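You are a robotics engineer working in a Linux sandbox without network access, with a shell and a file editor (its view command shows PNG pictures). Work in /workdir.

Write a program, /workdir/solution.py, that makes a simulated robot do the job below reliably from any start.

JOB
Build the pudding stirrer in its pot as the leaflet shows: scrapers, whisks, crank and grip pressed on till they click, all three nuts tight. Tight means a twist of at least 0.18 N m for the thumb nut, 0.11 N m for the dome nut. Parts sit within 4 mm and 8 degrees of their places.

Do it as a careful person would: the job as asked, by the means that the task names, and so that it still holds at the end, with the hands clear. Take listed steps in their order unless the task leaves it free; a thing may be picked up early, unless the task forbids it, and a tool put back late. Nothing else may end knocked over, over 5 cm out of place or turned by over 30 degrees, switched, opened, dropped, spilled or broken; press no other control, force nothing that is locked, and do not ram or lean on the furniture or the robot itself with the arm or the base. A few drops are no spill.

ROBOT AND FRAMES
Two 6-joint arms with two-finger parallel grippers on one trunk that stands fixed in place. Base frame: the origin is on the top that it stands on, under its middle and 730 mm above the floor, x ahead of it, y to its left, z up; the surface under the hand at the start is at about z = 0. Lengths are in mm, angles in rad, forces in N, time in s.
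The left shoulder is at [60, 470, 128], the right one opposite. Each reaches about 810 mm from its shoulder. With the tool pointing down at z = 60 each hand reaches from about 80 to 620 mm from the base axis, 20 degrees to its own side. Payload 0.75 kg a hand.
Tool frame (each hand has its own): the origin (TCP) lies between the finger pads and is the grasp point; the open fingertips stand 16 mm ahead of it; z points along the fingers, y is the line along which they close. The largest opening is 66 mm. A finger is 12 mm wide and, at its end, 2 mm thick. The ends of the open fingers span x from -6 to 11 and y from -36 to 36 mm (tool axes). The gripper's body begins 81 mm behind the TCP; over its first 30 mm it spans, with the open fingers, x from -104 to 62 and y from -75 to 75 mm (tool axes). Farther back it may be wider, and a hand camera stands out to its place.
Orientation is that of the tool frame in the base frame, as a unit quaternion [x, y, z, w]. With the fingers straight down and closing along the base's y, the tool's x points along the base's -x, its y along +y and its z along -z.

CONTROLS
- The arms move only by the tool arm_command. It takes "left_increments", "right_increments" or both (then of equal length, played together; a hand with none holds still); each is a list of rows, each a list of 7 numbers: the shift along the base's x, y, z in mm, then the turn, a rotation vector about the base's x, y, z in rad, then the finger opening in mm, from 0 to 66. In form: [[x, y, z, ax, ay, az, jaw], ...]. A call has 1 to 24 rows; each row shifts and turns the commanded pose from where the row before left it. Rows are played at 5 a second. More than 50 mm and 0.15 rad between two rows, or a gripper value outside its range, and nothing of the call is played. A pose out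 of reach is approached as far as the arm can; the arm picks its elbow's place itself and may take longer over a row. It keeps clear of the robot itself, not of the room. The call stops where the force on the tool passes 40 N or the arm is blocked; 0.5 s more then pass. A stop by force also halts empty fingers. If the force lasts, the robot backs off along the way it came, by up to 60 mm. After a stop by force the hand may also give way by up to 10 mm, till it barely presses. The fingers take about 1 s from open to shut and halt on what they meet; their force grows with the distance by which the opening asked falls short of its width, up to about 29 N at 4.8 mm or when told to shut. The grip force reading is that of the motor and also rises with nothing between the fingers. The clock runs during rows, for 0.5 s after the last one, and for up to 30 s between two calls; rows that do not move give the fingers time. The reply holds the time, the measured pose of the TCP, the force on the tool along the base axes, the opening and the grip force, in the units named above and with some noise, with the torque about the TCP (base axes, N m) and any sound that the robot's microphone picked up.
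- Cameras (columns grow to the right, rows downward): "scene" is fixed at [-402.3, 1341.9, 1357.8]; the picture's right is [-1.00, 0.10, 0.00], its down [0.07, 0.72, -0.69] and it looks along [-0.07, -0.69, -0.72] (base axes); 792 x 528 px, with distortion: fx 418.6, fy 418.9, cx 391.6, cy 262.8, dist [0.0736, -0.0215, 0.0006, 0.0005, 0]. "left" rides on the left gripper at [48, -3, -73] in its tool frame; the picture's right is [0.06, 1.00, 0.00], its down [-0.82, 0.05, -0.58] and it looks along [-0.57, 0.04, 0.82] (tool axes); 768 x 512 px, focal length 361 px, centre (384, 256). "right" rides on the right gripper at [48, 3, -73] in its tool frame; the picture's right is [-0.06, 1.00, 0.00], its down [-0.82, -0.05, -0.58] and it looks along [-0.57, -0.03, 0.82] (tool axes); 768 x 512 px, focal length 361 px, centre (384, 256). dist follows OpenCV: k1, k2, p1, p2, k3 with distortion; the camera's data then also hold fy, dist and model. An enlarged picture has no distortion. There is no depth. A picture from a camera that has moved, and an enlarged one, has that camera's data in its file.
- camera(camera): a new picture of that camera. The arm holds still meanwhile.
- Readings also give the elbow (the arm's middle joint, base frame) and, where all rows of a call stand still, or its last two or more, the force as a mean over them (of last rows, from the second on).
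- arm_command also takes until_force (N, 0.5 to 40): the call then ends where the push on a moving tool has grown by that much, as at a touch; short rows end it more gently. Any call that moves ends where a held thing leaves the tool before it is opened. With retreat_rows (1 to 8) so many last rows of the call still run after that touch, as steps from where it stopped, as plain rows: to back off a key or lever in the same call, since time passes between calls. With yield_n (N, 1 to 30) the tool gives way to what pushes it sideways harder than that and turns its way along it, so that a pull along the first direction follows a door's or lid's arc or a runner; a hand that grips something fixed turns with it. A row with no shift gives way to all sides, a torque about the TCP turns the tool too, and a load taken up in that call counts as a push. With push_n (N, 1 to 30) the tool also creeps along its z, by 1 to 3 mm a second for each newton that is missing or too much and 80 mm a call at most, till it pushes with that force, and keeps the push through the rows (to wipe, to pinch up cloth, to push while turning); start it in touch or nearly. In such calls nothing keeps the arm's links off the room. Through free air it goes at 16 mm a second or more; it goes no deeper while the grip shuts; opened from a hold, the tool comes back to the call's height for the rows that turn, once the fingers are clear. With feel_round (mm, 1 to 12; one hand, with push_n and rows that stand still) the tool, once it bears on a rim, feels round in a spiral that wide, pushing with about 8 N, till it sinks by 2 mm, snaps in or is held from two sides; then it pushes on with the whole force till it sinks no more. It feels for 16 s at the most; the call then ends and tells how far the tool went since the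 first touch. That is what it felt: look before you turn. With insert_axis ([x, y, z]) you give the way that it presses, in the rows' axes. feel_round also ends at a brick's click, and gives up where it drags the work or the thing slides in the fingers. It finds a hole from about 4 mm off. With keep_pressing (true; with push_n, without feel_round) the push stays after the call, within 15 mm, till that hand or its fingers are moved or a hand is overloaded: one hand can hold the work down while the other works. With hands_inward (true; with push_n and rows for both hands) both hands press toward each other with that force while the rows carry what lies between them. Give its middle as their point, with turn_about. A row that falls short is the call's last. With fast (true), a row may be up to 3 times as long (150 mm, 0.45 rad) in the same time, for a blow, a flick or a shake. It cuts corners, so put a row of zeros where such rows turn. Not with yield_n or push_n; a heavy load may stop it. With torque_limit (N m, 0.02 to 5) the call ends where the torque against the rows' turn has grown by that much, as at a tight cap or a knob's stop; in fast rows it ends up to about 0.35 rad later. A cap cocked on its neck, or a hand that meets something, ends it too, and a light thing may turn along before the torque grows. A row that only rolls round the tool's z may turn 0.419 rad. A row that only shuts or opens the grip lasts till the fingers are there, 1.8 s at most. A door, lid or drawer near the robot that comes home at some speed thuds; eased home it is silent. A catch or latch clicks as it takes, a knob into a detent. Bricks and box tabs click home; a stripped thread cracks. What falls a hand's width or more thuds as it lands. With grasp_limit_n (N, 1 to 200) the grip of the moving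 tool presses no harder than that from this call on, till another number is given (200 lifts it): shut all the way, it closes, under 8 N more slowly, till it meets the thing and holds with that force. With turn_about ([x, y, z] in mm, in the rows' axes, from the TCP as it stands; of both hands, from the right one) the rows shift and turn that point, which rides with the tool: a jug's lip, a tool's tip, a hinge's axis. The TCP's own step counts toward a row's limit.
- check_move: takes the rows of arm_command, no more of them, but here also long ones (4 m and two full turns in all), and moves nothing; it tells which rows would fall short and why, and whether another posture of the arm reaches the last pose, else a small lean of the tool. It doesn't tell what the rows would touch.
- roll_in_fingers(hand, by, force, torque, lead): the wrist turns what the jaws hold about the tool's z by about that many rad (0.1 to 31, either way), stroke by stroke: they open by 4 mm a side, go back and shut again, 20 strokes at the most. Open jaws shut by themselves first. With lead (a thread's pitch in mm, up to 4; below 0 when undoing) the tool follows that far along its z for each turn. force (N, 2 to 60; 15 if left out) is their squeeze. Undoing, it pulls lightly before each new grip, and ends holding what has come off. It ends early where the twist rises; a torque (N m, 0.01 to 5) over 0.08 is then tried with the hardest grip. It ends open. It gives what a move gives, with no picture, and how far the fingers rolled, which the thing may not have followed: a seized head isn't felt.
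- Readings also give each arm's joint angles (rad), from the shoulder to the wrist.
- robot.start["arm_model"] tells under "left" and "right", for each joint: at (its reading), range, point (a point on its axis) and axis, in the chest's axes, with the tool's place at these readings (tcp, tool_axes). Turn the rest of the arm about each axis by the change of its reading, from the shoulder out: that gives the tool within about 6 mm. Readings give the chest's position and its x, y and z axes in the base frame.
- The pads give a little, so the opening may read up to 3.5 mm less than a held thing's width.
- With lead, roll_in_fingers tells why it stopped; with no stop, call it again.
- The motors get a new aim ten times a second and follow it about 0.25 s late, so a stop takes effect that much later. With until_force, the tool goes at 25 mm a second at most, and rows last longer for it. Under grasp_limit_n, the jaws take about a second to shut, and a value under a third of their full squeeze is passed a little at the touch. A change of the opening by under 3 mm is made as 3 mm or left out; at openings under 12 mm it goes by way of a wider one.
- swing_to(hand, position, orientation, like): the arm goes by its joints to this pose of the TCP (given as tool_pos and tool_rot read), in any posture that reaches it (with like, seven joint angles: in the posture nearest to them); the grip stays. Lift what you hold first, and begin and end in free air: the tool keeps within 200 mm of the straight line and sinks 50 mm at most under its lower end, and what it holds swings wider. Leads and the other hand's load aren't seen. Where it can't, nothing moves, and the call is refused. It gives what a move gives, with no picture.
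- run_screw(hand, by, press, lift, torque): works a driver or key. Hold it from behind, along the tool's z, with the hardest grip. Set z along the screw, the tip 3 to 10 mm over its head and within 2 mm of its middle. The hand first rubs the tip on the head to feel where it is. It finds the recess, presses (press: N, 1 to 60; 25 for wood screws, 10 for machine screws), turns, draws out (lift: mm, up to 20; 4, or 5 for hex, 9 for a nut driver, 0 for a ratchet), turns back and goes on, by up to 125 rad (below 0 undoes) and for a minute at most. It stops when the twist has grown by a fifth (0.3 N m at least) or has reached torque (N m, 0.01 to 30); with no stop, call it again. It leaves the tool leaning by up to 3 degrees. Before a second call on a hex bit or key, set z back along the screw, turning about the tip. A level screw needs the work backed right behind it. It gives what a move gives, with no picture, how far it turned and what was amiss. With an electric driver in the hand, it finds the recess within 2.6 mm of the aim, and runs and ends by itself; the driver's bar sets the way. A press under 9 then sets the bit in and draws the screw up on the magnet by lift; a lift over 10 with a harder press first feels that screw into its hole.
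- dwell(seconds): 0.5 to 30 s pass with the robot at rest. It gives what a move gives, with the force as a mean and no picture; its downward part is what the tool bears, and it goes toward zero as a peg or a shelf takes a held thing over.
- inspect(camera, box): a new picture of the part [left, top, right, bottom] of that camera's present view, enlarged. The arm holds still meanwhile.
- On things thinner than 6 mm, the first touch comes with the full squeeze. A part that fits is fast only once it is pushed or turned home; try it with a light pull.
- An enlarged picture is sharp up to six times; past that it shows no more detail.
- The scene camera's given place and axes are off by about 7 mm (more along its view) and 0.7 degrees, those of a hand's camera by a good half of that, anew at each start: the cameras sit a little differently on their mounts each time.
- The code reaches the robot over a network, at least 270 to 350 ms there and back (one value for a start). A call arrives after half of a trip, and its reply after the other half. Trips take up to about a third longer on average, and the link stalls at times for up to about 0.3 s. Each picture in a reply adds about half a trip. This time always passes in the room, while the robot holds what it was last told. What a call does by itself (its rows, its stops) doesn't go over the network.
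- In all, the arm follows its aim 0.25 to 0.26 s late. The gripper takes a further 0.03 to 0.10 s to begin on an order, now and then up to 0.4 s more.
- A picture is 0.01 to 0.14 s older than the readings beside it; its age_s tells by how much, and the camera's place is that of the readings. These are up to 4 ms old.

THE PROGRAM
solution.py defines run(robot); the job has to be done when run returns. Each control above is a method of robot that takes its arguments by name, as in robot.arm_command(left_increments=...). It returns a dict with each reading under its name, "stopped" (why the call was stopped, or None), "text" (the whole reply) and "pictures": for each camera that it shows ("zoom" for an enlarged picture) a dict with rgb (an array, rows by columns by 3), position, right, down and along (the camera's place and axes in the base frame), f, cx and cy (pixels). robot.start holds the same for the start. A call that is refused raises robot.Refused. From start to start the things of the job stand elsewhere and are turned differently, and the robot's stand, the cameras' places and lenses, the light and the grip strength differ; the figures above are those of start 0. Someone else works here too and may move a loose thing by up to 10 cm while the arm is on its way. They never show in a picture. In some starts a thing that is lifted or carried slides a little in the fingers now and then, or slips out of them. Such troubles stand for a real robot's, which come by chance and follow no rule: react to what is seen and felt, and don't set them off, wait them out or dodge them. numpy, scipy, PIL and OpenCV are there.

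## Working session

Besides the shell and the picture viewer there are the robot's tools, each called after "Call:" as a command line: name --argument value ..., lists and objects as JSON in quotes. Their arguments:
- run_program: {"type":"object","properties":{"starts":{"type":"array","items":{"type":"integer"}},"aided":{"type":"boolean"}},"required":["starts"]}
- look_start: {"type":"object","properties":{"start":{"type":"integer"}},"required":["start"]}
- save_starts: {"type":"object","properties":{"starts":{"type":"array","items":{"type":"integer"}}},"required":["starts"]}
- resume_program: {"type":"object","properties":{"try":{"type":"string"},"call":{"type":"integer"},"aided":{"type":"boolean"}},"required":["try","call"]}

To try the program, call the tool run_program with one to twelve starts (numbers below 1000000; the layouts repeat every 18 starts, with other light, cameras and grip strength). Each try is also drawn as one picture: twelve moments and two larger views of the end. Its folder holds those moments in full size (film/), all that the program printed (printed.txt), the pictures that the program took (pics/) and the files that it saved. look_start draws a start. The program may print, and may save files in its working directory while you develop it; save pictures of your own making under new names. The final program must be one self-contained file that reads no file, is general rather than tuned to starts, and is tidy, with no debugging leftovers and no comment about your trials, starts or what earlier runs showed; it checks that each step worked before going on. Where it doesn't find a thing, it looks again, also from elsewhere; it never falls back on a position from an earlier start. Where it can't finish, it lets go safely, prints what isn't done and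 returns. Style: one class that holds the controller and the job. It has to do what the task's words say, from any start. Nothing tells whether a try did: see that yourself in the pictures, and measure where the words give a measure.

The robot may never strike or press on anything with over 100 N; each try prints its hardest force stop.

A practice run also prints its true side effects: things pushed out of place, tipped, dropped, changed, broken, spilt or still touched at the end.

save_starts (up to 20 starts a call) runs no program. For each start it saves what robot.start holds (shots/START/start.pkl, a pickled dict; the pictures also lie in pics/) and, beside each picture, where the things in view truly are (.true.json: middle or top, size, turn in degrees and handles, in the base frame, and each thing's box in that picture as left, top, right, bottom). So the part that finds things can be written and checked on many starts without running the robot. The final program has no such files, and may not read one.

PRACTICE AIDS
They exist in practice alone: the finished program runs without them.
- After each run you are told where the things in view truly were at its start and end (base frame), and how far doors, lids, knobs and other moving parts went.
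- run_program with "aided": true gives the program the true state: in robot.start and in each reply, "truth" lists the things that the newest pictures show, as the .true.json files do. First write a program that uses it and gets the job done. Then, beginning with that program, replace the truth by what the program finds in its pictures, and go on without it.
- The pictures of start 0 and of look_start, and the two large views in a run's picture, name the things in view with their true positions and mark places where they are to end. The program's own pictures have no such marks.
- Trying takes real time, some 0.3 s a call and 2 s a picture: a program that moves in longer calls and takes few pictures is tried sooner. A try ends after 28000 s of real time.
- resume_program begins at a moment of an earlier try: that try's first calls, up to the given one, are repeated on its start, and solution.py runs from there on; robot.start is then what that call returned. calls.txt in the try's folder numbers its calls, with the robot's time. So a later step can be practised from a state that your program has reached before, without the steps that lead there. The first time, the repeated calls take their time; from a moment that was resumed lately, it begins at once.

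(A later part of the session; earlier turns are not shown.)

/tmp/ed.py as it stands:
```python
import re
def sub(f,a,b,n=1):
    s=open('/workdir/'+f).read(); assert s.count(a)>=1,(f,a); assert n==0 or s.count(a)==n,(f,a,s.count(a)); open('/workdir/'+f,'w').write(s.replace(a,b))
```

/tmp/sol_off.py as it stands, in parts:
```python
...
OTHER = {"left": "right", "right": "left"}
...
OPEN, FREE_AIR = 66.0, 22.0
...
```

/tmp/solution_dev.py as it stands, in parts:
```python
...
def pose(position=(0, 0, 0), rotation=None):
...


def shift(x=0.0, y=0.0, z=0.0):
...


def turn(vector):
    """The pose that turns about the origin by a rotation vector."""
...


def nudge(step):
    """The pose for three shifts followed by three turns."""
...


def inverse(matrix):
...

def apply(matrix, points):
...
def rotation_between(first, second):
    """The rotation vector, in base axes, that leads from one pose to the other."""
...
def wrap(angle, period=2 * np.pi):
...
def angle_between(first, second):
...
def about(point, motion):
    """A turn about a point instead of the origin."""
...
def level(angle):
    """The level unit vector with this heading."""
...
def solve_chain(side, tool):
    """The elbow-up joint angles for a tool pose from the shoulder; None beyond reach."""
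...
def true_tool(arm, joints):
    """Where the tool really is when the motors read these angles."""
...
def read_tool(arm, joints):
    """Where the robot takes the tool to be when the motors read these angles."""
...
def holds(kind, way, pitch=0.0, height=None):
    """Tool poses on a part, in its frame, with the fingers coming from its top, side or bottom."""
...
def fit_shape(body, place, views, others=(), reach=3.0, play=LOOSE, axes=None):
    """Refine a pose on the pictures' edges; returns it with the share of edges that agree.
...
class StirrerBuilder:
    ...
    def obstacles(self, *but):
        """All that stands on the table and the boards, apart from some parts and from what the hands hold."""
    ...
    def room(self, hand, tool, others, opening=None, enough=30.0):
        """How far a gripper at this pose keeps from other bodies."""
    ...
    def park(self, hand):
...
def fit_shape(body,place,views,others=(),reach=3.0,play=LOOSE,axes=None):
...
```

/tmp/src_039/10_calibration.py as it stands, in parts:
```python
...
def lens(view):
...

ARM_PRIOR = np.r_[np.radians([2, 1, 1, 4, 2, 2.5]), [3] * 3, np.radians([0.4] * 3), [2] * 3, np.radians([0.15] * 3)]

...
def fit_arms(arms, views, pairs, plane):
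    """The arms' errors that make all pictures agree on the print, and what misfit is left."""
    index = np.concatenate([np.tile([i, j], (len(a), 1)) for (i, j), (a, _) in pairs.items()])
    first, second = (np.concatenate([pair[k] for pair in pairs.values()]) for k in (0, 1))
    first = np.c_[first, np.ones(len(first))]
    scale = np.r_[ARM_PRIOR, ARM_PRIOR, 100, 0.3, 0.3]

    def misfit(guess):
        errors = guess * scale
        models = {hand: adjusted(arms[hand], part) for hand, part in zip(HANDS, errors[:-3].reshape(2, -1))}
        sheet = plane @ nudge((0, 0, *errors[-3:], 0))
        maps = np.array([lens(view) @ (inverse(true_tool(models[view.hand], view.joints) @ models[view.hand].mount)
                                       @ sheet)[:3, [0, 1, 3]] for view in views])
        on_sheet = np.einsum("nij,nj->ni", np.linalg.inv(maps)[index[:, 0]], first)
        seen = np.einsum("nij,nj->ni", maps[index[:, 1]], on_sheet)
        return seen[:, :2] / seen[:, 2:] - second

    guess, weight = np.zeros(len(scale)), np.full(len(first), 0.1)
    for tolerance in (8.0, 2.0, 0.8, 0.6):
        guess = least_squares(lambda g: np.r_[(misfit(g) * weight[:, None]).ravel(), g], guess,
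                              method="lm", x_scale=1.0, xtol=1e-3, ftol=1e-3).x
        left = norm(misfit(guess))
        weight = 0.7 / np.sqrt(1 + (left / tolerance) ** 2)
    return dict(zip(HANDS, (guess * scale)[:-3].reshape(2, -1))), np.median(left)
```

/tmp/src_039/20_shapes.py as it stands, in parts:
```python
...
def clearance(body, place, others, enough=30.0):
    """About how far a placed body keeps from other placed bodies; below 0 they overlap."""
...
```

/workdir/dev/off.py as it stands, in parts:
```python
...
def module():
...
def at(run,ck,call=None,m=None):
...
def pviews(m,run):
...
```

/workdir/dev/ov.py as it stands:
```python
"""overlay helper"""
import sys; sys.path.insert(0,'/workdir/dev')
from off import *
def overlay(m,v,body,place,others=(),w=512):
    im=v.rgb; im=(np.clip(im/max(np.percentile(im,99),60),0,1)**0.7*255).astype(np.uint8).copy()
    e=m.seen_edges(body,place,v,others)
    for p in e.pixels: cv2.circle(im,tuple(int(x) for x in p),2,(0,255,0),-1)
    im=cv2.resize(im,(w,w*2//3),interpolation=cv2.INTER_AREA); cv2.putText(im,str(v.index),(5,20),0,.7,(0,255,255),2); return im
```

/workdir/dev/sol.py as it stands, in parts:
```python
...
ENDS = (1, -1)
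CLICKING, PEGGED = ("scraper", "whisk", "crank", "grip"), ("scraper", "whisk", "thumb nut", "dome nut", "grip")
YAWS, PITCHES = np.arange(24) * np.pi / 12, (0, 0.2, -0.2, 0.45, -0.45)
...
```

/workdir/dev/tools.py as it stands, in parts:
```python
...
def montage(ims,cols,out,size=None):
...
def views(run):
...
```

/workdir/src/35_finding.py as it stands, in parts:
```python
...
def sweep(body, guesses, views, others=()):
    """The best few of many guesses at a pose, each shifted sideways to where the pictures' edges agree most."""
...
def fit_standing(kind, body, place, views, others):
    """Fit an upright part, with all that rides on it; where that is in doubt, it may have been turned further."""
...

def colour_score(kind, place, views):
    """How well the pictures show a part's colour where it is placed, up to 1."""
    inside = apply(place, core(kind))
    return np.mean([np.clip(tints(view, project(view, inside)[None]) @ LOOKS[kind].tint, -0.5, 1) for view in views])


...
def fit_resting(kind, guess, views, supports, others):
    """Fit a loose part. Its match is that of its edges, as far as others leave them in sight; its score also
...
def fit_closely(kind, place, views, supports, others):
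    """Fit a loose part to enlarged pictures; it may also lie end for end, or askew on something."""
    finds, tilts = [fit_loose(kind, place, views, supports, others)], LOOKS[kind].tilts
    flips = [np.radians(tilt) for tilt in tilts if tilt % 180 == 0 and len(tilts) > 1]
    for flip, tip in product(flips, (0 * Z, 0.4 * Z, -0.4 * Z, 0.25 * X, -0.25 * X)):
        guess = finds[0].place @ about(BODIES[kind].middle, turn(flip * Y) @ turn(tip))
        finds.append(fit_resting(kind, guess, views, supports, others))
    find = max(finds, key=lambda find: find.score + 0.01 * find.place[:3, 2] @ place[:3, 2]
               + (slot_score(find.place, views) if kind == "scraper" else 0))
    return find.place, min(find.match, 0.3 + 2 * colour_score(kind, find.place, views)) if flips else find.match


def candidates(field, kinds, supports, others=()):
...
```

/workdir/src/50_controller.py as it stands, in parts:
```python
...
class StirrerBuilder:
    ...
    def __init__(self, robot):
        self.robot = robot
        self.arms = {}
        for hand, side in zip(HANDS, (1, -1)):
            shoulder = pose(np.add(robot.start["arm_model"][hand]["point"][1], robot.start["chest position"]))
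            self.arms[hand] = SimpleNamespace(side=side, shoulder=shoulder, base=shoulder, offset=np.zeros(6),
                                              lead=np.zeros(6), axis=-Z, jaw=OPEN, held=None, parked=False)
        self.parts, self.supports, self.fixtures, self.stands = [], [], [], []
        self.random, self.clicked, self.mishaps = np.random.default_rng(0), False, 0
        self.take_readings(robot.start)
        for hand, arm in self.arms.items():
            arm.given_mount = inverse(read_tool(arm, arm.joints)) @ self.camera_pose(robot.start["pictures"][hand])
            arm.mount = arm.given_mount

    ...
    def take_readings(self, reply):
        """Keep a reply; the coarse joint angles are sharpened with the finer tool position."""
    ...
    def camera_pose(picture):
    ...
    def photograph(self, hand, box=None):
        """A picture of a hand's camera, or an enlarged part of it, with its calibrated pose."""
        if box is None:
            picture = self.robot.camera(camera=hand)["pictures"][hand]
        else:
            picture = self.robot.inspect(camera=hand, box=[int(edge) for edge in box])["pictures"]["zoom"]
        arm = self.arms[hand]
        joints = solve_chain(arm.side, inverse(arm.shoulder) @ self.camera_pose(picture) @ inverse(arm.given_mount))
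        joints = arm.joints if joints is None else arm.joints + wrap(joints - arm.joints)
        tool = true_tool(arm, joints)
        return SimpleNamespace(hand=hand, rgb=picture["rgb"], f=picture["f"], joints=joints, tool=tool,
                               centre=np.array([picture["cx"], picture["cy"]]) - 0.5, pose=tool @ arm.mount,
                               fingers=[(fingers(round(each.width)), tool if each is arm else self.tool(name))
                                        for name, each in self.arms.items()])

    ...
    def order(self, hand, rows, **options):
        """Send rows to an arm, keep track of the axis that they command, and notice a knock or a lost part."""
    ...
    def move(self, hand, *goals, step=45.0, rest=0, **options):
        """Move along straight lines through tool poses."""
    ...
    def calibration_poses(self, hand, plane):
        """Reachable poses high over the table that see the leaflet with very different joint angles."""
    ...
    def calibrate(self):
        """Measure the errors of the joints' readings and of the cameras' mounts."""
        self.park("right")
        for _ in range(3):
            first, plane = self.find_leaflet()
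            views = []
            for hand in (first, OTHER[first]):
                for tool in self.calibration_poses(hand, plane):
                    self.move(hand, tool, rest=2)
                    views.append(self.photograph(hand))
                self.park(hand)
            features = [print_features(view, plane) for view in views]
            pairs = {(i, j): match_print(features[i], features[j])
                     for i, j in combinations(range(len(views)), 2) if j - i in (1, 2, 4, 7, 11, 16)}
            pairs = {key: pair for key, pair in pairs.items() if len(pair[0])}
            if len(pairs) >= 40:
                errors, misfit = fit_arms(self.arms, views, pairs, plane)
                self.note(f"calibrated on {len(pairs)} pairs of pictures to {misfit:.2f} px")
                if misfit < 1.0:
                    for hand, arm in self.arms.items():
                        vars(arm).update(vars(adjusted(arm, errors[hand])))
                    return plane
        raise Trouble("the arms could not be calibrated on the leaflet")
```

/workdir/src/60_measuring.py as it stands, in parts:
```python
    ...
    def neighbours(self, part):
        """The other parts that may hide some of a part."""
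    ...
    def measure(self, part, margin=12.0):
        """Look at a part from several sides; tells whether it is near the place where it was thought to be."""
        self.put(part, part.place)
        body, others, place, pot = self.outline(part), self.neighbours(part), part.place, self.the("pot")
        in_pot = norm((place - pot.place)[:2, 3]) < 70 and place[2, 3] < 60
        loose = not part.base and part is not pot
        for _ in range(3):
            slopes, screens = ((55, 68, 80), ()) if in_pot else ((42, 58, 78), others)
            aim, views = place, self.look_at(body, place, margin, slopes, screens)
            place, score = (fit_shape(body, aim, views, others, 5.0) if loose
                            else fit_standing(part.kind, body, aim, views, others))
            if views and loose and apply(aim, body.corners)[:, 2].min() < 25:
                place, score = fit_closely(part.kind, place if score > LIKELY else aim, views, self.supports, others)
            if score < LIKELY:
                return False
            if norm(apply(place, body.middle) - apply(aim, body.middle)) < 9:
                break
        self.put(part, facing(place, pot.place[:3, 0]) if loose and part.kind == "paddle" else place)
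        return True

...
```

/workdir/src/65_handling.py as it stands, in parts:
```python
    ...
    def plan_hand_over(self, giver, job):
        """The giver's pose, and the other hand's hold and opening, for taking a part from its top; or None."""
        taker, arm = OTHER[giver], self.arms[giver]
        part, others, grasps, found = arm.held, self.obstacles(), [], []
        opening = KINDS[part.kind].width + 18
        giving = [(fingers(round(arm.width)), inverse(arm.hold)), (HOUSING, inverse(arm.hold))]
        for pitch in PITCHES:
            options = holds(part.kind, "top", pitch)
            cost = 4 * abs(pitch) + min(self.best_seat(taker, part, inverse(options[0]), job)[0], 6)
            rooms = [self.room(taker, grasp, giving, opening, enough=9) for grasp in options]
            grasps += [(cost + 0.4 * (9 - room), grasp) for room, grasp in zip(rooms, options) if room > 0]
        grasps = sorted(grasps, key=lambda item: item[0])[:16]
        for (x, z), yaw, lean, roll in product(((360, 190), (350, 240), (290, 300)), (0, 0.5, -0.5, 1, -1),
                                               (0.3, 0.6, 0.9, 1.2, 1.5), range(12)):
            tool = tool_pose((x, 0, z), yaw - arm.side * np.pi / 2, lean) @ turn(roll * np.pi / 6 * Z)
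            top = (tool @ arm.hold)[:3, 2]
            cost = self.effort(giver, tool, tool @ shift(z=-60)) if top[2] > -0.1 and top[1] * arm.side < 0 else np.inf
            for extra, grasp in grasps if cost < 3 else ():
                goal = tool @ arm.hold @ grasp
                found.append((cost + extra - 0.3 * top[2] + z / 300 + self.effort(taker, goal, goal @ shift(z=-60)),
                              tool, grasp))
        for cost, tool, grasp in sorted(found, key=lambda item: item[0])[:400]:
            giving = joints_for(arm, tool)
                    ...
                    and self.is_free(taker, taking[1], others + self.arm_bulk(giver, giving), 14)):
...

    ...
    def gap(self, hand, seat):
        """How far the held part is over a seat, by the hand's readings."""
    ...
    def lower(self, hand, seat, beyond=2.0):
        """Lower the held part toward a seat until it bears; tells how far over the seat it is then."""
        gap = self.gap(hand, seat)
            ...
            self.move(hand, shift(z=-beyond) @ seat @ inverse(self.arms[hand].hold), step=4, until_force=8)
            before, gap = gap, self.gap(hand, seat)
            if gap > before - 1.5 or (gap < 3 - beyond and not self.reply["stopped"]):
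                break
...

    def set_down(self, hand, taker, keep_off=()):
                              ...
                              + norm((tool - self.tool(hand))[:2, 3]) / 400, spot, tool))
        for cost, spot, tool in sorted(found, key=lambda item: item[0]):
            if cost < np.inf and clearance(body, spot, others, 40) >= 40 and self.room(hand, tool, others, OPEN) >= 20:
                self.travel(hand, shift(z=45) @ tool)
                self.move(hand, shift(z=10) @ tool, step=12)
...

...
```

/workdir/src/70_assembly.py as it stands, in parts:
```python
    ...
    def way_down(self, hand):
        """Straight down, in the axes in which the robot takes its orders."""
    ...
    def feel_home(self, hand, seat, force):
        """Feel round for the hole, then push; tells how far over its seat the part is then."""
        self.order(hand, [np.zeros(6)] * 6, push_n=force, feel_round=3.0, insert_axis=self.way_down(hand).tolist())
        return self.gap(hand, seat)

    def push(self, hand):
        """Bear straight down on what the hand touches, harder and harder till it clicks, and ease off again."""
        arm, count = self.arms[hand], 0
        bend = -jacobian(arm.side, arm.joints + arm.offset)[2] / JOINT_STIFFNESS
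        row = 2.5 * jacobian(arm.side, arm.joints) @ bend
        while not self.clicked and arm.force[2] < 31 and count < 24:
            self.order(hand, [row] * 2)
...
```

```bash
cd /workdir && cat > /tmp/e.py <<'E'
import sys; sys.path.insert(0,'/tmp')
from ed import sub
# 1 mount and bias
sub('src/10_calibration.py','''ARM_PRIOR = ''','''def told_joints(arm, camera, near):
    """The motor angles at which the robot tells this pose for an arm's camera, given angles near them."""
    camera = pose(camera[:3, 3] - arm.bias[:3]) @ turn(-arm.bias[3:]) @ pose(rotation=camera[:3, :3])
    joints = solve_chain(arm.side, inverse(arm.shoulder) @ camera @ inverse(arm.given_mount))
    return near if joints is None else near + wrap(joints - near)


def fit_mount(arm, views):
    """The poses told for a camera are off by a little in base axes: tells that bias and the mount that they imply."""
    scale, noise = np.array([3, 3, 3, 0.002, 0.002, 0.002] * 2), np.repeat([0.2, 0.0007], 3)

    def misfit(guess):
        bias, change = (guess * scale).reshape(2, 6)
        cameras = [(read_tool(arm, view.read) @ arm.given_mount @ nudge(change), view.told) for view in views]
        gaps = [np.r_[(told - camera)[:3, 3], rotation_between(camera, told)] - bias for camera, told in cameras]
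        return np.r_[(gaps / noise).ravel(), guess]

    bias, change = (least_squares(misfit, np.zeros(12), loss="soft_l1", f_scale=1.5).x * scale).reshape(2, 6)
    return bias, arm.given_mount @ nudge(change)


ARM_PRIOR = ''')
sub('src/50_controller.py','''            self.arms[hand] = SimpleNamespace(side=side, shoulder=shoulder, base=shoulder, offset=np.zeros(6),
                                              lead=np.zeros(6), axis=-Z, jaw=OPEN, held=None, parked=False)''',
'''            self.arms[hand] = SimpleNamespace(side=side, shoulder=shoulder, base=shoulder, offset=np.zeros(6),
                                              bias=np.zeros(6), lead=np.zeros(6), axis=-Z, jaw=OPEN, held=None,
                                              parked=False)''')
sub('src/50_controller.py','''        arm = self.arms[hand]
        joints = solve_chain(arm.side, inverse(arm.shoulder) @ self.camera_pose(picture) @ inverse(arm.given_mount))
        joints = arm.joints if joints is None else arm.joints + wrap(joints - arm.joints)
        tool = true_tool(arm, joints)
        return SimpleNamespace(hand=hand, rgb=picture["rgb"], f=picture["f"], joints=joints, tool=tool,
                               centre=np.array([picture["cx"], picture["cy"]]) - 0.5, pose=tool @ arm.mount,
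''','''        arm, told = self.arms[hand], self.camera_pose(picture)
        tool = true_tool(arm, told_joints(arm, told, arm.joints))
        return SimpleNamespace(hand=hand, rgb=picture["rgb"], f=picture["f"], told=told, read=arm.joints, tool=tool,
                               centre=np.array([picture["cx"], picture["cy"]]) - 0.5, pose=tool @ arm.mount,
''')
sub('src/50_controller.py','''            for hand in (first, OTHER[first]):
                for tool in self.calibration_poses(hand, plane):
                    self.move(hand, tool, rest=2)
                    views.append(self.photograph(hand))
                self.park(hand)
''','''            for hand in (first, OTHER[first]):
                for tool in self.calibration_poses(hand, plane):
                    self.move(hand, tool, rest=2)
                    views.append(self.photograph(hand))
                self.park(hand)
                arm = self.arms[hand]
                arm.bias, arm.given_mount = fit_mount(arm, [view for view in views if view.hand == hand])
''')
sub('src/10_calibration.py','''    scale = np.r_[ARM_PRIOR, ARM_PRIOR, 100, 0.3, 0.3]
''','''    scale = np.r_[ARM_PRIOR, ARM_PRIOR, 100, 0.3, 0.3]
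    postures = [told_joints(arms[view.hand], view.told, view.read) for view in views]
''')
sub('src/10_calibration.py','''        maps = np.array([lens(view) @ (inverse(true_tool(models[view.hand], view.joints) @ models[view.hand].mount)
                                       @ sheet)[:3, [0, 1, 3]] for view in views])
''','''        maps = np.array([lens(view) @ (inverse(true_tool(models[view.hand], joints) @ models[view.hand].mount)
                                       @ sheet)[:3, [0, 1, 3]] for view, joints in zip(views, postures)])
''')
# 2 feel_home
sub('src/70_assembly.py','''        """Feel round for the hole, then push; tells how far over its seat the part is then."""
        self.order(hand, [np.zeros(6)] * 6, push_n=force, feel_round=3.0, insert_axis=self.way_down(hand).tolist())
        return''','''        """Feel round for the hole, then push; tells how far over its seat the part is then.

        Where the feeling runs out of time, it leaves the command far from the tool, so that is set anew.
        """
        if self.order(hand, [np.zeros(6)] * 6, push_n=force, feel_round=3.0, insert_axis=self.way_down(hand).tolist()):
            arm = self.arms[hand]
            here = (np.array(self.reply[hand + name]).tolist() for name in ("_tool_pos", "_tool_rot", "_joint angles"))
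            self.take_readings(self.robot.swing_to(hand=hand, **dict(zip(("position", "orientation", "like"), here))))
            arm.lead, arm.axis = np.zeros(6), read_tool(arm, arm.joints)[:3, 2]
        return''')
# 3 lower
sub('src/65_handling.py','''        """Lower the held part toward a seat until it bears; tells how far over the seat it is then."""''',
'''        """Lower the held part toward a seat until it bears; tells how near to the seat it has come."""''')
sub('src/65_handling.py','''            before, gap = gap, self.gap(hand, seat)
''','''            before, gap = gap, min(gap, self.gap(hand, seat))
''')
# 7 hand-over room
sub('src/65_handling.py','''            rooms = [self.room(taker, grasp, giving, opening, enough=9) for grasp in options]
''','''            rooms = [min(self.room(taker, grasp, giving, opening - less, enough=9) for less in (0, 18)) for grasp in options]
''')
# 9 set down
sub('src/65_handling.py','''        for cost, spot, tool in sorted(found, key=lambda item: item[0]):
            if cost < np.inf and clearance(body, spot, others, 40) >= 40 and self.room(hand, tool, others, OPEN) >= 20:
''','''        for free, (cost, spot, tool) in product((40, 28, 18), sorted(found, key=lambda item: item[0])):
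            if (cost < np.inf and clearance(body, spot, others, free) >= free
                    and self.room(hand, tool, self.obstacles(), arm.width + free) >= free / 2):
''')
E
python3 /tmp/e.py; grep -n "view.joints\|\.joints" dev/tools.py dev/per.py dev/off.py | head; cat dev/tools.py | head -40; sed -n 1,110p src/20_shapes.py
```

```text
import pickle, glob, numpy as np, cv2, json
from PIL import Image
from scipy.spatial.transform import Rotation as Rot
np.set_printoptions(precision=2,suppress=True,linewidth=180)
def load(run):
    L=[]
    with open(f'{run}/log.pkl','rb') as f:
        while True:
            try: L.append(pickle.load(f))
            except EOFError: break
    files=sorted([x for x in glob.glob(f'{run}/pics/*.png') if not x.split('/')[-1].startswith('000_')],key=lambda x:int(x.split('/')[-1].split('_')[0]))
    pics=[]
    k=max(len(files)-sum(len(l[2]['pictures']) for l in L if l[0]!='start'),0)
    for i,(n,kw,r,tag) in enumerate(L):
        if n=='start': 
            continue
        for c,p in r['pictures'].items():
            p['file']=files[k]; k+=1; p['call']=i; p['tag']=tag; p['r']=r; p['hand']=kw.get('camera'); p['kind']=c
            pics.append(p)
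    return L,pics
def rgb(p): return np.array(Image.open(p['file']).convert('RGB'))
def camT(p):
    R=np.stack([p['right'],p['down'],p['along']],1); U,_,V=np.linalg.svd(R)
    return U@V,np.array(p['position'],float)
def montage(ims,cols,out,size=None):
    ims=[Image.fromarray(m) if isinstance(m,np.ndarray) else m for m in ims]
    if size: ims=[m.resize(size,Image.LANCZOS) for m in ims]
    w,h=ims[0].size
    W=Image.new('RGB',(w*cols,h*((len(ims)+cols-1)//cols)))
    for i,m in enumerate(ims): W.paste(m,((i%cols)*w,(i//cols)*h))
    W.save(out)
from types import SimpleNamespace
def views(run):
    files=sorted([x for x in glob.glob(f'{run}/pics/*.png') if not x.split('/')[-1].startswith('000_')],key=lambda x:int(x.split('/')[-1].split('_')[0]))
    while files and 'scene' in files[-1]: files.pop()
    V=[]
    with open(f'{run}/views.pkl','rb') as f:
        while True:
            try: d=pickle.load(f)
            except EOFError: break
# ---------------------------------------------------------------- shapes

def circle(radius, height, at=(0, 0), count=None):
    angles = np.linspace(0, 2 * np.pi, count or int(np.clip(4 * radius, 16, 96)), endpoint=False)
    return np.c_[at[0] + radius * np.cos(angles), at[1] + radius * np.sin(angles), np.full(len(angles), height)]


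def oblong(length, width, height, corner=0.0, at=(0, 0)):
    """The outline of a level rectangle, with rounded corners where a radius is given."""
    arc = np.linspace(0, np.pi / 2, 5) if corner else [0.0]
    return np.array([np.array([at[0] + x * (length / 2 - corner), at[1] + y * (width / 2 - corner), height])
                     + corner * level(angle + quarter * np.pi / 2)
                     for quarter, (x, y) in enumerate(((1, 1), (-1, 1), (-1, -1), (1, -1))) for angle in arc])


def solid(*rings, drawn=True):
    """A convex solid from level outlines, lowest first: its planes, and its edges with their two faces."""
    rings = np.array(rings, float)
    following = np.roll(rings, -1, 1)
    sides = unit(np.cross((following - rings)[:-1] + (following - rings)[1:], rings[1:] - rings[:-1]))
    faces = np.concatenate([np.broadcast_to(-Z, sides[:1].shape), sides, np.broadcast_to(Z, sides[:1].shape)])
    edges = np.concatenate([np.stack([rings, following, faces[:-1], faces[1:]], 2),
                            np.stack([rings[:-1], rings[1:], np.roll(sides, 1, 1), sides], 2)]).reshape(-1, 4, 3)
    normals = np.vstack([-Z, Z, sides.reshape(-1, 3)])
    planes = np.c_[normals, (normals @ rings.reshape(-1, 3).T).max(1)]
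    return SimpleNamespace(planes=[planes], edges=edges if drawn else edges[:0], corners=rings.reshape(-1, 3))


def lathe(*profile, at=(0, 0), drawn=True):
    """A round solid from pairs of radius and height."""
    count = len(circle(max(radius for radius, _ in profile), 0))
    return solid(*[circle(radius, height, at, count) for radius, height in profile], drawn=drawn)


def block(length, width, low, high, corner=0.0, at=(0, 0), bevel=0.0, drawn=True):
    """A box; with a bevel, its upper and lower edges are rounded."""
    steps = [(bevel * (1 - np.sin(angle)), bevel * (1 - np.cos(angle))) for angle in np.linspace(0, np.pi / 2, 5)]
    steps = steps if bevel else [(0, 0)]
    levels = [(inset, low + rise) for inset, rise in steps] + [(inset, high - rise) for inset, rise in steps[::-1]]
    return solid(*[oblong(length - 2 * inset, width - 2 * inset, height, corner and max(corner - inset, 0.05), at)
                   for inset, height in levels], drawn=drawn)


def mark(outline, normal):
    """A closed line on a face, such as the mouth of a hole."""
    outline = np.array(outline, float)
    normals = np.broadcast_to(normal, outline.shape)
    return SimpleNamespace(planes=[], corners=outline,
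                           edges=np.stack([outline, np.roll(outline, -1, 0), normals, normals], 1))


def shape(*pieces, spacing=1.5):
    """Solids and marks joined into one body, with points spread along all edges."""
    edges = np.concatenate([piece.edges for piece in pieces])
    lengths = norm(edges[:, 1] - edges[:, 0])
    counts = np.maximum(np.round(lengths / spacing), 1).astype(int)
    owner = np.repeat(np.arange(len(edges)), counts)
    share = (np.arange(len(owner)) - (np.cumsum(counts) - counts)[owner] + 0.5) / counts[owner]
    start, end, normals = edges[owner, 0], edges[owner, 1], edges[owner, 2:]
    bend = (normals[:, 0] * normals[:, 1]).sum(1)
    planes = [planes for piece in pieces for planes in piece.planes]
    corners = np.vstack([piece.corners for piece in pieces])
    middle, points = (corners.min(0) + corners.max(0)) / 2, start + share[:, None] * (end - start)
    hull = points[np.unique(np.round(points / (2 * spacing)), axis=0, return_index=True)[1]]
    return SimpleNamespace(points=points, tangents=unit(end - start), normals=normals, hull=hull,
                           low=corners.min(0), high=corners.max(0),
                           lengths=(lengths / counts)[owner], sharp=(bend < 0.89) | (bend > 1 - 1e-9),
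                           planes=np.vstack(planes), firsts=np.cumsum([0] + [len(each) for each in planes[:-1]]),
                           corners=corners, middle=middle, radius=norm(corners - middle).max(),
                           edges=edges, owner=owner, share=share)


def moved(body, place):
    """A body as a piece of a larger shape, in which it lies at this place."""
    rotation = place[:3, :3].T
    normals = body.planes[:, :3] @ rotation
    planes = np.c_[normals, body.planes[:, 3] + normals @ place[:3, 3]]
    return SimpleNamespace(planes=np.split(planes, body.firsts[1:]), corners=apply(place, body.corners),
                           edges=np.concatenate([apply(place, body.edges[:, :2]), body.edges[:, 2:] @ rotation], 1))


def depth_inside(body, points):
    """How deep points, given in the body's own frame, lie inside it; below 0 they are outside."""
    beyond = points @ body.planes[:, :3].T - body.planes[:, 3]
    return -np.maximum.reduceat(beyond, body.firsts, 1).min(1)


def hidden_by(body, points, eye):
    """Which points the body hides from an eye; all in the body's own frame."""
    normals = body.planes[:, :3].astype(np.float32).T
    beyond = points.astype(np.float32) @ normals - (body.planes[:, 3] - 0.05).astype(np.float32)
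    slope = (eye - points).astype(np.float32) @ normals
    crossing = -beyond / np.where(np.abs(slope) < 1e-6, np.float32(1e-6), slope)
    enters = np.maximum.reduceat(np.where(slope <= -1e-6, crossing, 0), body.firsts, 1)
    leaves = np.minimum.reduceat(np.where(slope > -1e-6, crossing, 1), body.firsts, 1)
    return (np.maximum(enters, 0) < np.minimum(leaves, 1)).any(1)


def clearance(body, place, others, enough=30.0):
    """About how far a placed body keeps from other placed bodies; below 0 they overlap."""
    least = enough
    for other, there in others:
        for first, second, into in ((body, other, inverse(there) @ place), (other, body, inverse(place) @ there)):
            points = apply(into, first.hull)
            points = points[((points > second.low - least - 1) & (points < second.high + least + 1)).all(1)]
            if len(points):
                least = min(least, -depth_inside(second, points).max())
    return least
```

```bash
cd /workdir && cat > /tmp/e.py <<'E'
import sys; sys.path.insert(0,'/tmp')
from ed import sub
sub('src/65_handling.py','''self.room(hand, tool, self.obstacles(), arm.width + free) >= free / 2''','''self.room(hand, tool, self.obstacles() + self.stands, arm.width + free) >= free / 2''')
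sub('src/35_finding.py','''def colour_score(''','''def askew(body, place, views, others, rises):
    """The likeliest poses of a body that has come to rest tilted, higher or lower than it is placed."""
    tips = [0 * Z] + [angle * level(yaw) for angle, step in ((0.3, 3), (0.6, 2), (0.9, 2)) for yaw in YAWS[::step]]
    return sweep(body, [shift(z=rise) @ about(apply(place, body.middle), turn(tip)) @ place
                        for tip, rise in product(tips, rises)], views, others)


def fit_aloft(body, place, views, others):
    """Fit a part that has been let go of on other parts."""
    fits = [fit_shape(body, place, views, others, 5.0)]
    if views and fits[0][1] < SURE:
        fits += [fit_shape(body, guess, views, others, 2.5) for guess in askew(body, place, views, others, (0, 6, -6))]
    return max(fits, key=lambda fit: fit[1])


def colour_score(''')
sub('src/35_finding.py','''        finds.append(fit_resting(kind, guess, views, supports, others))
''','''        finds.append(fit_resting(kind, guess, views, supports, others))
    find = max(finds, key=lambda find: find.score)
    if flips and find.match < SURE and colour_score(kind, find.place, views) > 0.15:
        finds += [fit_resting(kind, guess, views, supports, others)
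                  for guess in askew(BODIES[kind], find.place, views, others, (0, 4))]
''')
sub('src/60_measuring.py','''            place, score = (fit_shape(body, aim, views, others, 5.0) if loose
                            else fit_standing(part.kind, body, aim, views, others))
            if views and loose and apply(aim, body.corners)[:, 2].min() < 25:
                place, score = fit_closely(part.kind, place if score > LIKELY else aim, views, self.supports, others)
''','''            if not loose:
                place, score = fit_standing(part.kind, body, aim, views, others)
            elif views and apply(aim, body.corners)[:, 2].min() < 25:
                place, score = fit_shape(body, aim, views, others, 5.0)
                place, score = fit_closely(part.kind, place if score > LIKELY else aim, views, self.supports, others)
            else:
                place, score = fit_aloft(body, aim, views, others)
''')
E
python3 /tmp/e.py; cat > /tmp/c.py <<'E'
import sys; sys.path.insert(0,'/workdir/dev')
from ov import *
import time
m=module(); np.set_printoptions(precision=1,suppress=True,linewidth=200); ims=[]
def rep(name,kind,p,sc,vs,others,t):
    global ims
    print(name,round(sc,2),p[:3,3],'tilt',np.degrees(m.angle_between(p[:3,2],m.Z)).round(),'%.1fs'%(time.time()-t)); ims+=[overlay(m,v,m.BODIES[kind],p,others) for v in vs]
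run='runs/043_start7'; b,_,L=at(run,'s10',m=m); V=pviews(m,run); q=[p for p in b.parts if p.kind=='lid'][0]
q.place=m.shift(161.5,38.5,78)@m.turn(1.6*m.Z); vs=[V[i] for i in (254,255,256)]; t=time.time(); rep('lid','lid',*m.fit_aloft(m.BODIES['lid'],q.place,vs,b.neighbours(q)),vs,b.neighbours(q),t)
run='runs/043_start146'; b,_,L=at(run,'s9',m=m); V=pviews(m,run); q=[p for p in b.parts if p.kind=='thumb nut' and not p.base][0]
q.place=m.shift(238.8,-127,95.2); vs=[V[i] for i in (209,210,211)]; t=time.time(); rep('nut','thumb nut',*m.fit_aloft(m.BODIES['thumb nut'],q.place,vs,b.neighbours(q)),vs,b.neighbours(q),t)
run='runs/043_start16'; b,_,L=at(run,'s13',m=m); V=pviews(m,run); q=b.the('dome nut')
vs=[V[i] for i in (287,288,289)]; t=time.time(); rep('dome','dome nut',*m.fit_closely('dome nut',q.place,vs,b.supports,b.neighbours(q)),vs,b.neighbours(q),t)
run='runs/043_start127'; b,_,L=at(run,'s14',m=m); V=pviews(m,run); body=m.BODIES['grip']
hold=m.inverse(m.holds('grip','top')[0])
for i in (336,339,347,348):
    v=V[i]; best=[]
    for play in (m.HELD,(3,2,3,0.15,0.25,0.1)):
        fs=[m.fit_shape(body,v.tool@m.shift(z=s)@m.about(m.PAD,m.turn(p*m.Y))@hold,[v],[],4.0,play,v.tool) for s in (0,5,10) for p in (0,.2,-.2,.45,-.45)]
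        p,sc=max(fs,key=lambda f:f[1]); H=m.inverse(v.tool)@p; print(i,round(sc,2),m.apply(H,(0,0,33)),H[:3,2]*57)
    if i!=336: ims.append(overlay(m,v,body,p))
montage(ims,3,'pics/m1.png')
E
python3 /tmp/c.py
```

```text
lid 0.29 [169.5  31.8  96.6] tilt 16.0 1.5s
nut 0.43 [ 239.4 -123.4   86.5] tilt 11.0 0.7s
dome 0.43 [ 377.6 -343.6   12.6] tilt 84.0 1.0s
336 0.76 [1.4 0.8 8.9] [  0.1  -0.4 -57. ]
336 0.77 [1.4 0.8 8.9] [  0.1  -0.5 -57. ]
339 0.57 [3.1 0.8 7. ] [ 22.1  -0.3 -52.5]
339 0.8 [ 1.3  0.9 10. ] [ -0.1  -9.  -56.3]
347 0.45 [-1.   0.9  6.3] [ 29.7  -0.3 -48.7]
347 0.49 [2.  1.4 3.9] [ 19.1  -2.6 -53.6]
348 0.55 [-0.7  0.8  6.1] [ 30.6  -1.6 -48.1]
348 0.59 [-0.1  1.1  6.8] [ -2.2  -6.  -56.6]
```

View /workdir/pics/m1.png

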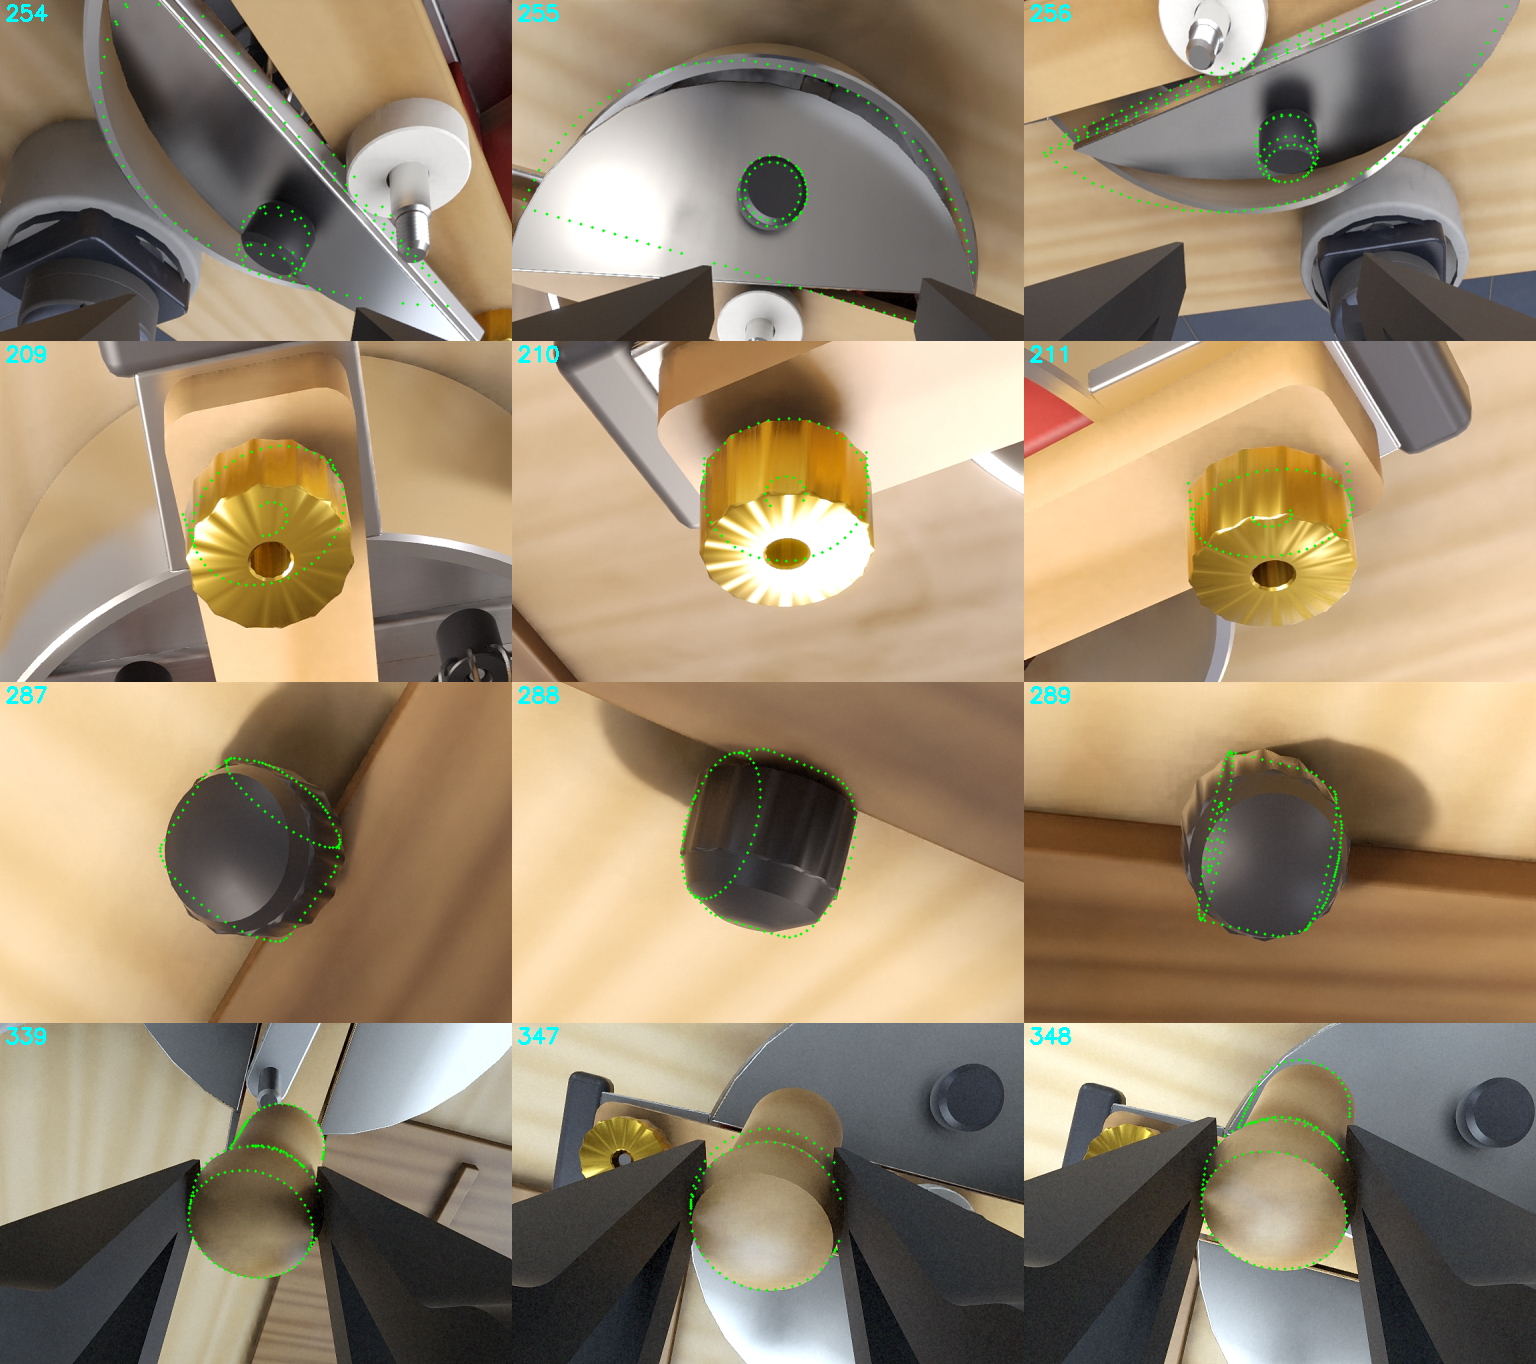

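```bash
cd /workdir && wc -l src/* dev/* && cat build.py && cat /tmp/ed.py
```

```text
   183 src/00_geometry.py
   135 src/10_calibration.py
   110 src/20_shapes.py
   171 src/25_parts.py
    99 src/30_fitting.py
   278 src/35_finding.py
   257 src/50_controller.py
   130 src/55_travel.py
    99 src/60_measuring.py
   110 src/62_finding.py
   242 src/65_handling.py
   260 src/70_assembly.py
   148 src/90_job.py
    46 dev/base.py
   137 dev/devlog.py
    16 dev/evalp.py
     2 dev/full.py
    29 dev/kin.py
    28 dev/m1.py
    10 dev/m2.py
    28 dev/m3.py
    20 dev/m4.py
    33 dev/m5.pkl
    20 dev/m5.py
    36 dev/m6.py
    56 dev/meas.py
    43 dev/off.py
     8 dev/ov.py
    11 dev/per.py
    12 dev/plot.py
    43 dev/r1.py
    25 dev/r2.py
    12 dev/r3.py
    36 dev/r4.py
    33 dev/r5.py
    17 dev/r6.py
    12 dev/r7.py
     7 dev/said.py
    84 dev/sfm.py
     8 dev/show.py
  2169 dev/sol.py
     2 dev/sumrun.sh
     4 dev/surv.py
    10 dev/surv2.py
     4 dev/t1.py
     5 dev/t10.py
    18 dev/t11.py
    12 dev/t12.py
     6 dev/t13.py
     8 dev/t14.py
    21 dev/t15.py
     4 dev/t16.py
    20 dev/t17.py
    25 dev/t18.py
    14 dev/t19.py
    28 dev/t2.py
    12 dev/t20.py
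    18 dev/t21.py
     7 dev/t22.py
    17 dev/t23.py
    27 dev/t24.py
    15 dev/t25.py
    46 dev/t3.py
     7 dev/t4.py
    28 dev/t5.py
    10 dev/t5x.py
    32 dev/t6.py
    36 dev/t7.py
     8 dev/t8.py
    23 dev/t9.py
    60 dev/tools.py
    10 dev/trace.py
    84 dev/truefits.pkl
    14 dev/twist.py
  5838 total
"""usage: build.py [dev script ...] [ck=runs/NNN_startS/ck_name.pkl] -> solution.py (src/*.py, then dev scripts appended)"""
import glob,sys,base64,zlib,re,os
s=''.join(open(f).read() for f in sorted(glob.glob('/workdir/src/*.py')))
open('/workdir/dev/sol.py','w').write(s)
if len(sys.argv)>1:
    s+='\n\n'+open('/workdir/dev/devlog.py').read(); blob=None; n0=0
    for f in sys.argv[1:]:
        if f.startswith('ck='):
            f=f[3:]; blob=base64.b64encode(zlib.compress(open(f,'rb').read())).decode()
            name=os.path.basename(f)[3:-4]
            n0=int(re.findall(r'CHECKPOINT %s call (\d+)'%re.escape(name),open(os.path.dirname(f)+'/out.txt').read())[-1]); print('resume',os.path.dirname(f),'call',n0)
        else: s+='\n\n'+open(f).read()
    s+=f'\nBLOB={blob!r}\nN0={n0}\n'
compile(s,'solution.py','exec')
open('/workdir/solution.py','w').write(s)
import re
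def sub(f,a,b,n=1):
    s=open('/workdir/'+f).read(); assert s.count(a)>=1,(f,a); assert n==0 or s.count(a)==n,(f,a,s.count(a)); open('/workdir/'+f,'w').write(s.replace(a,b))
```

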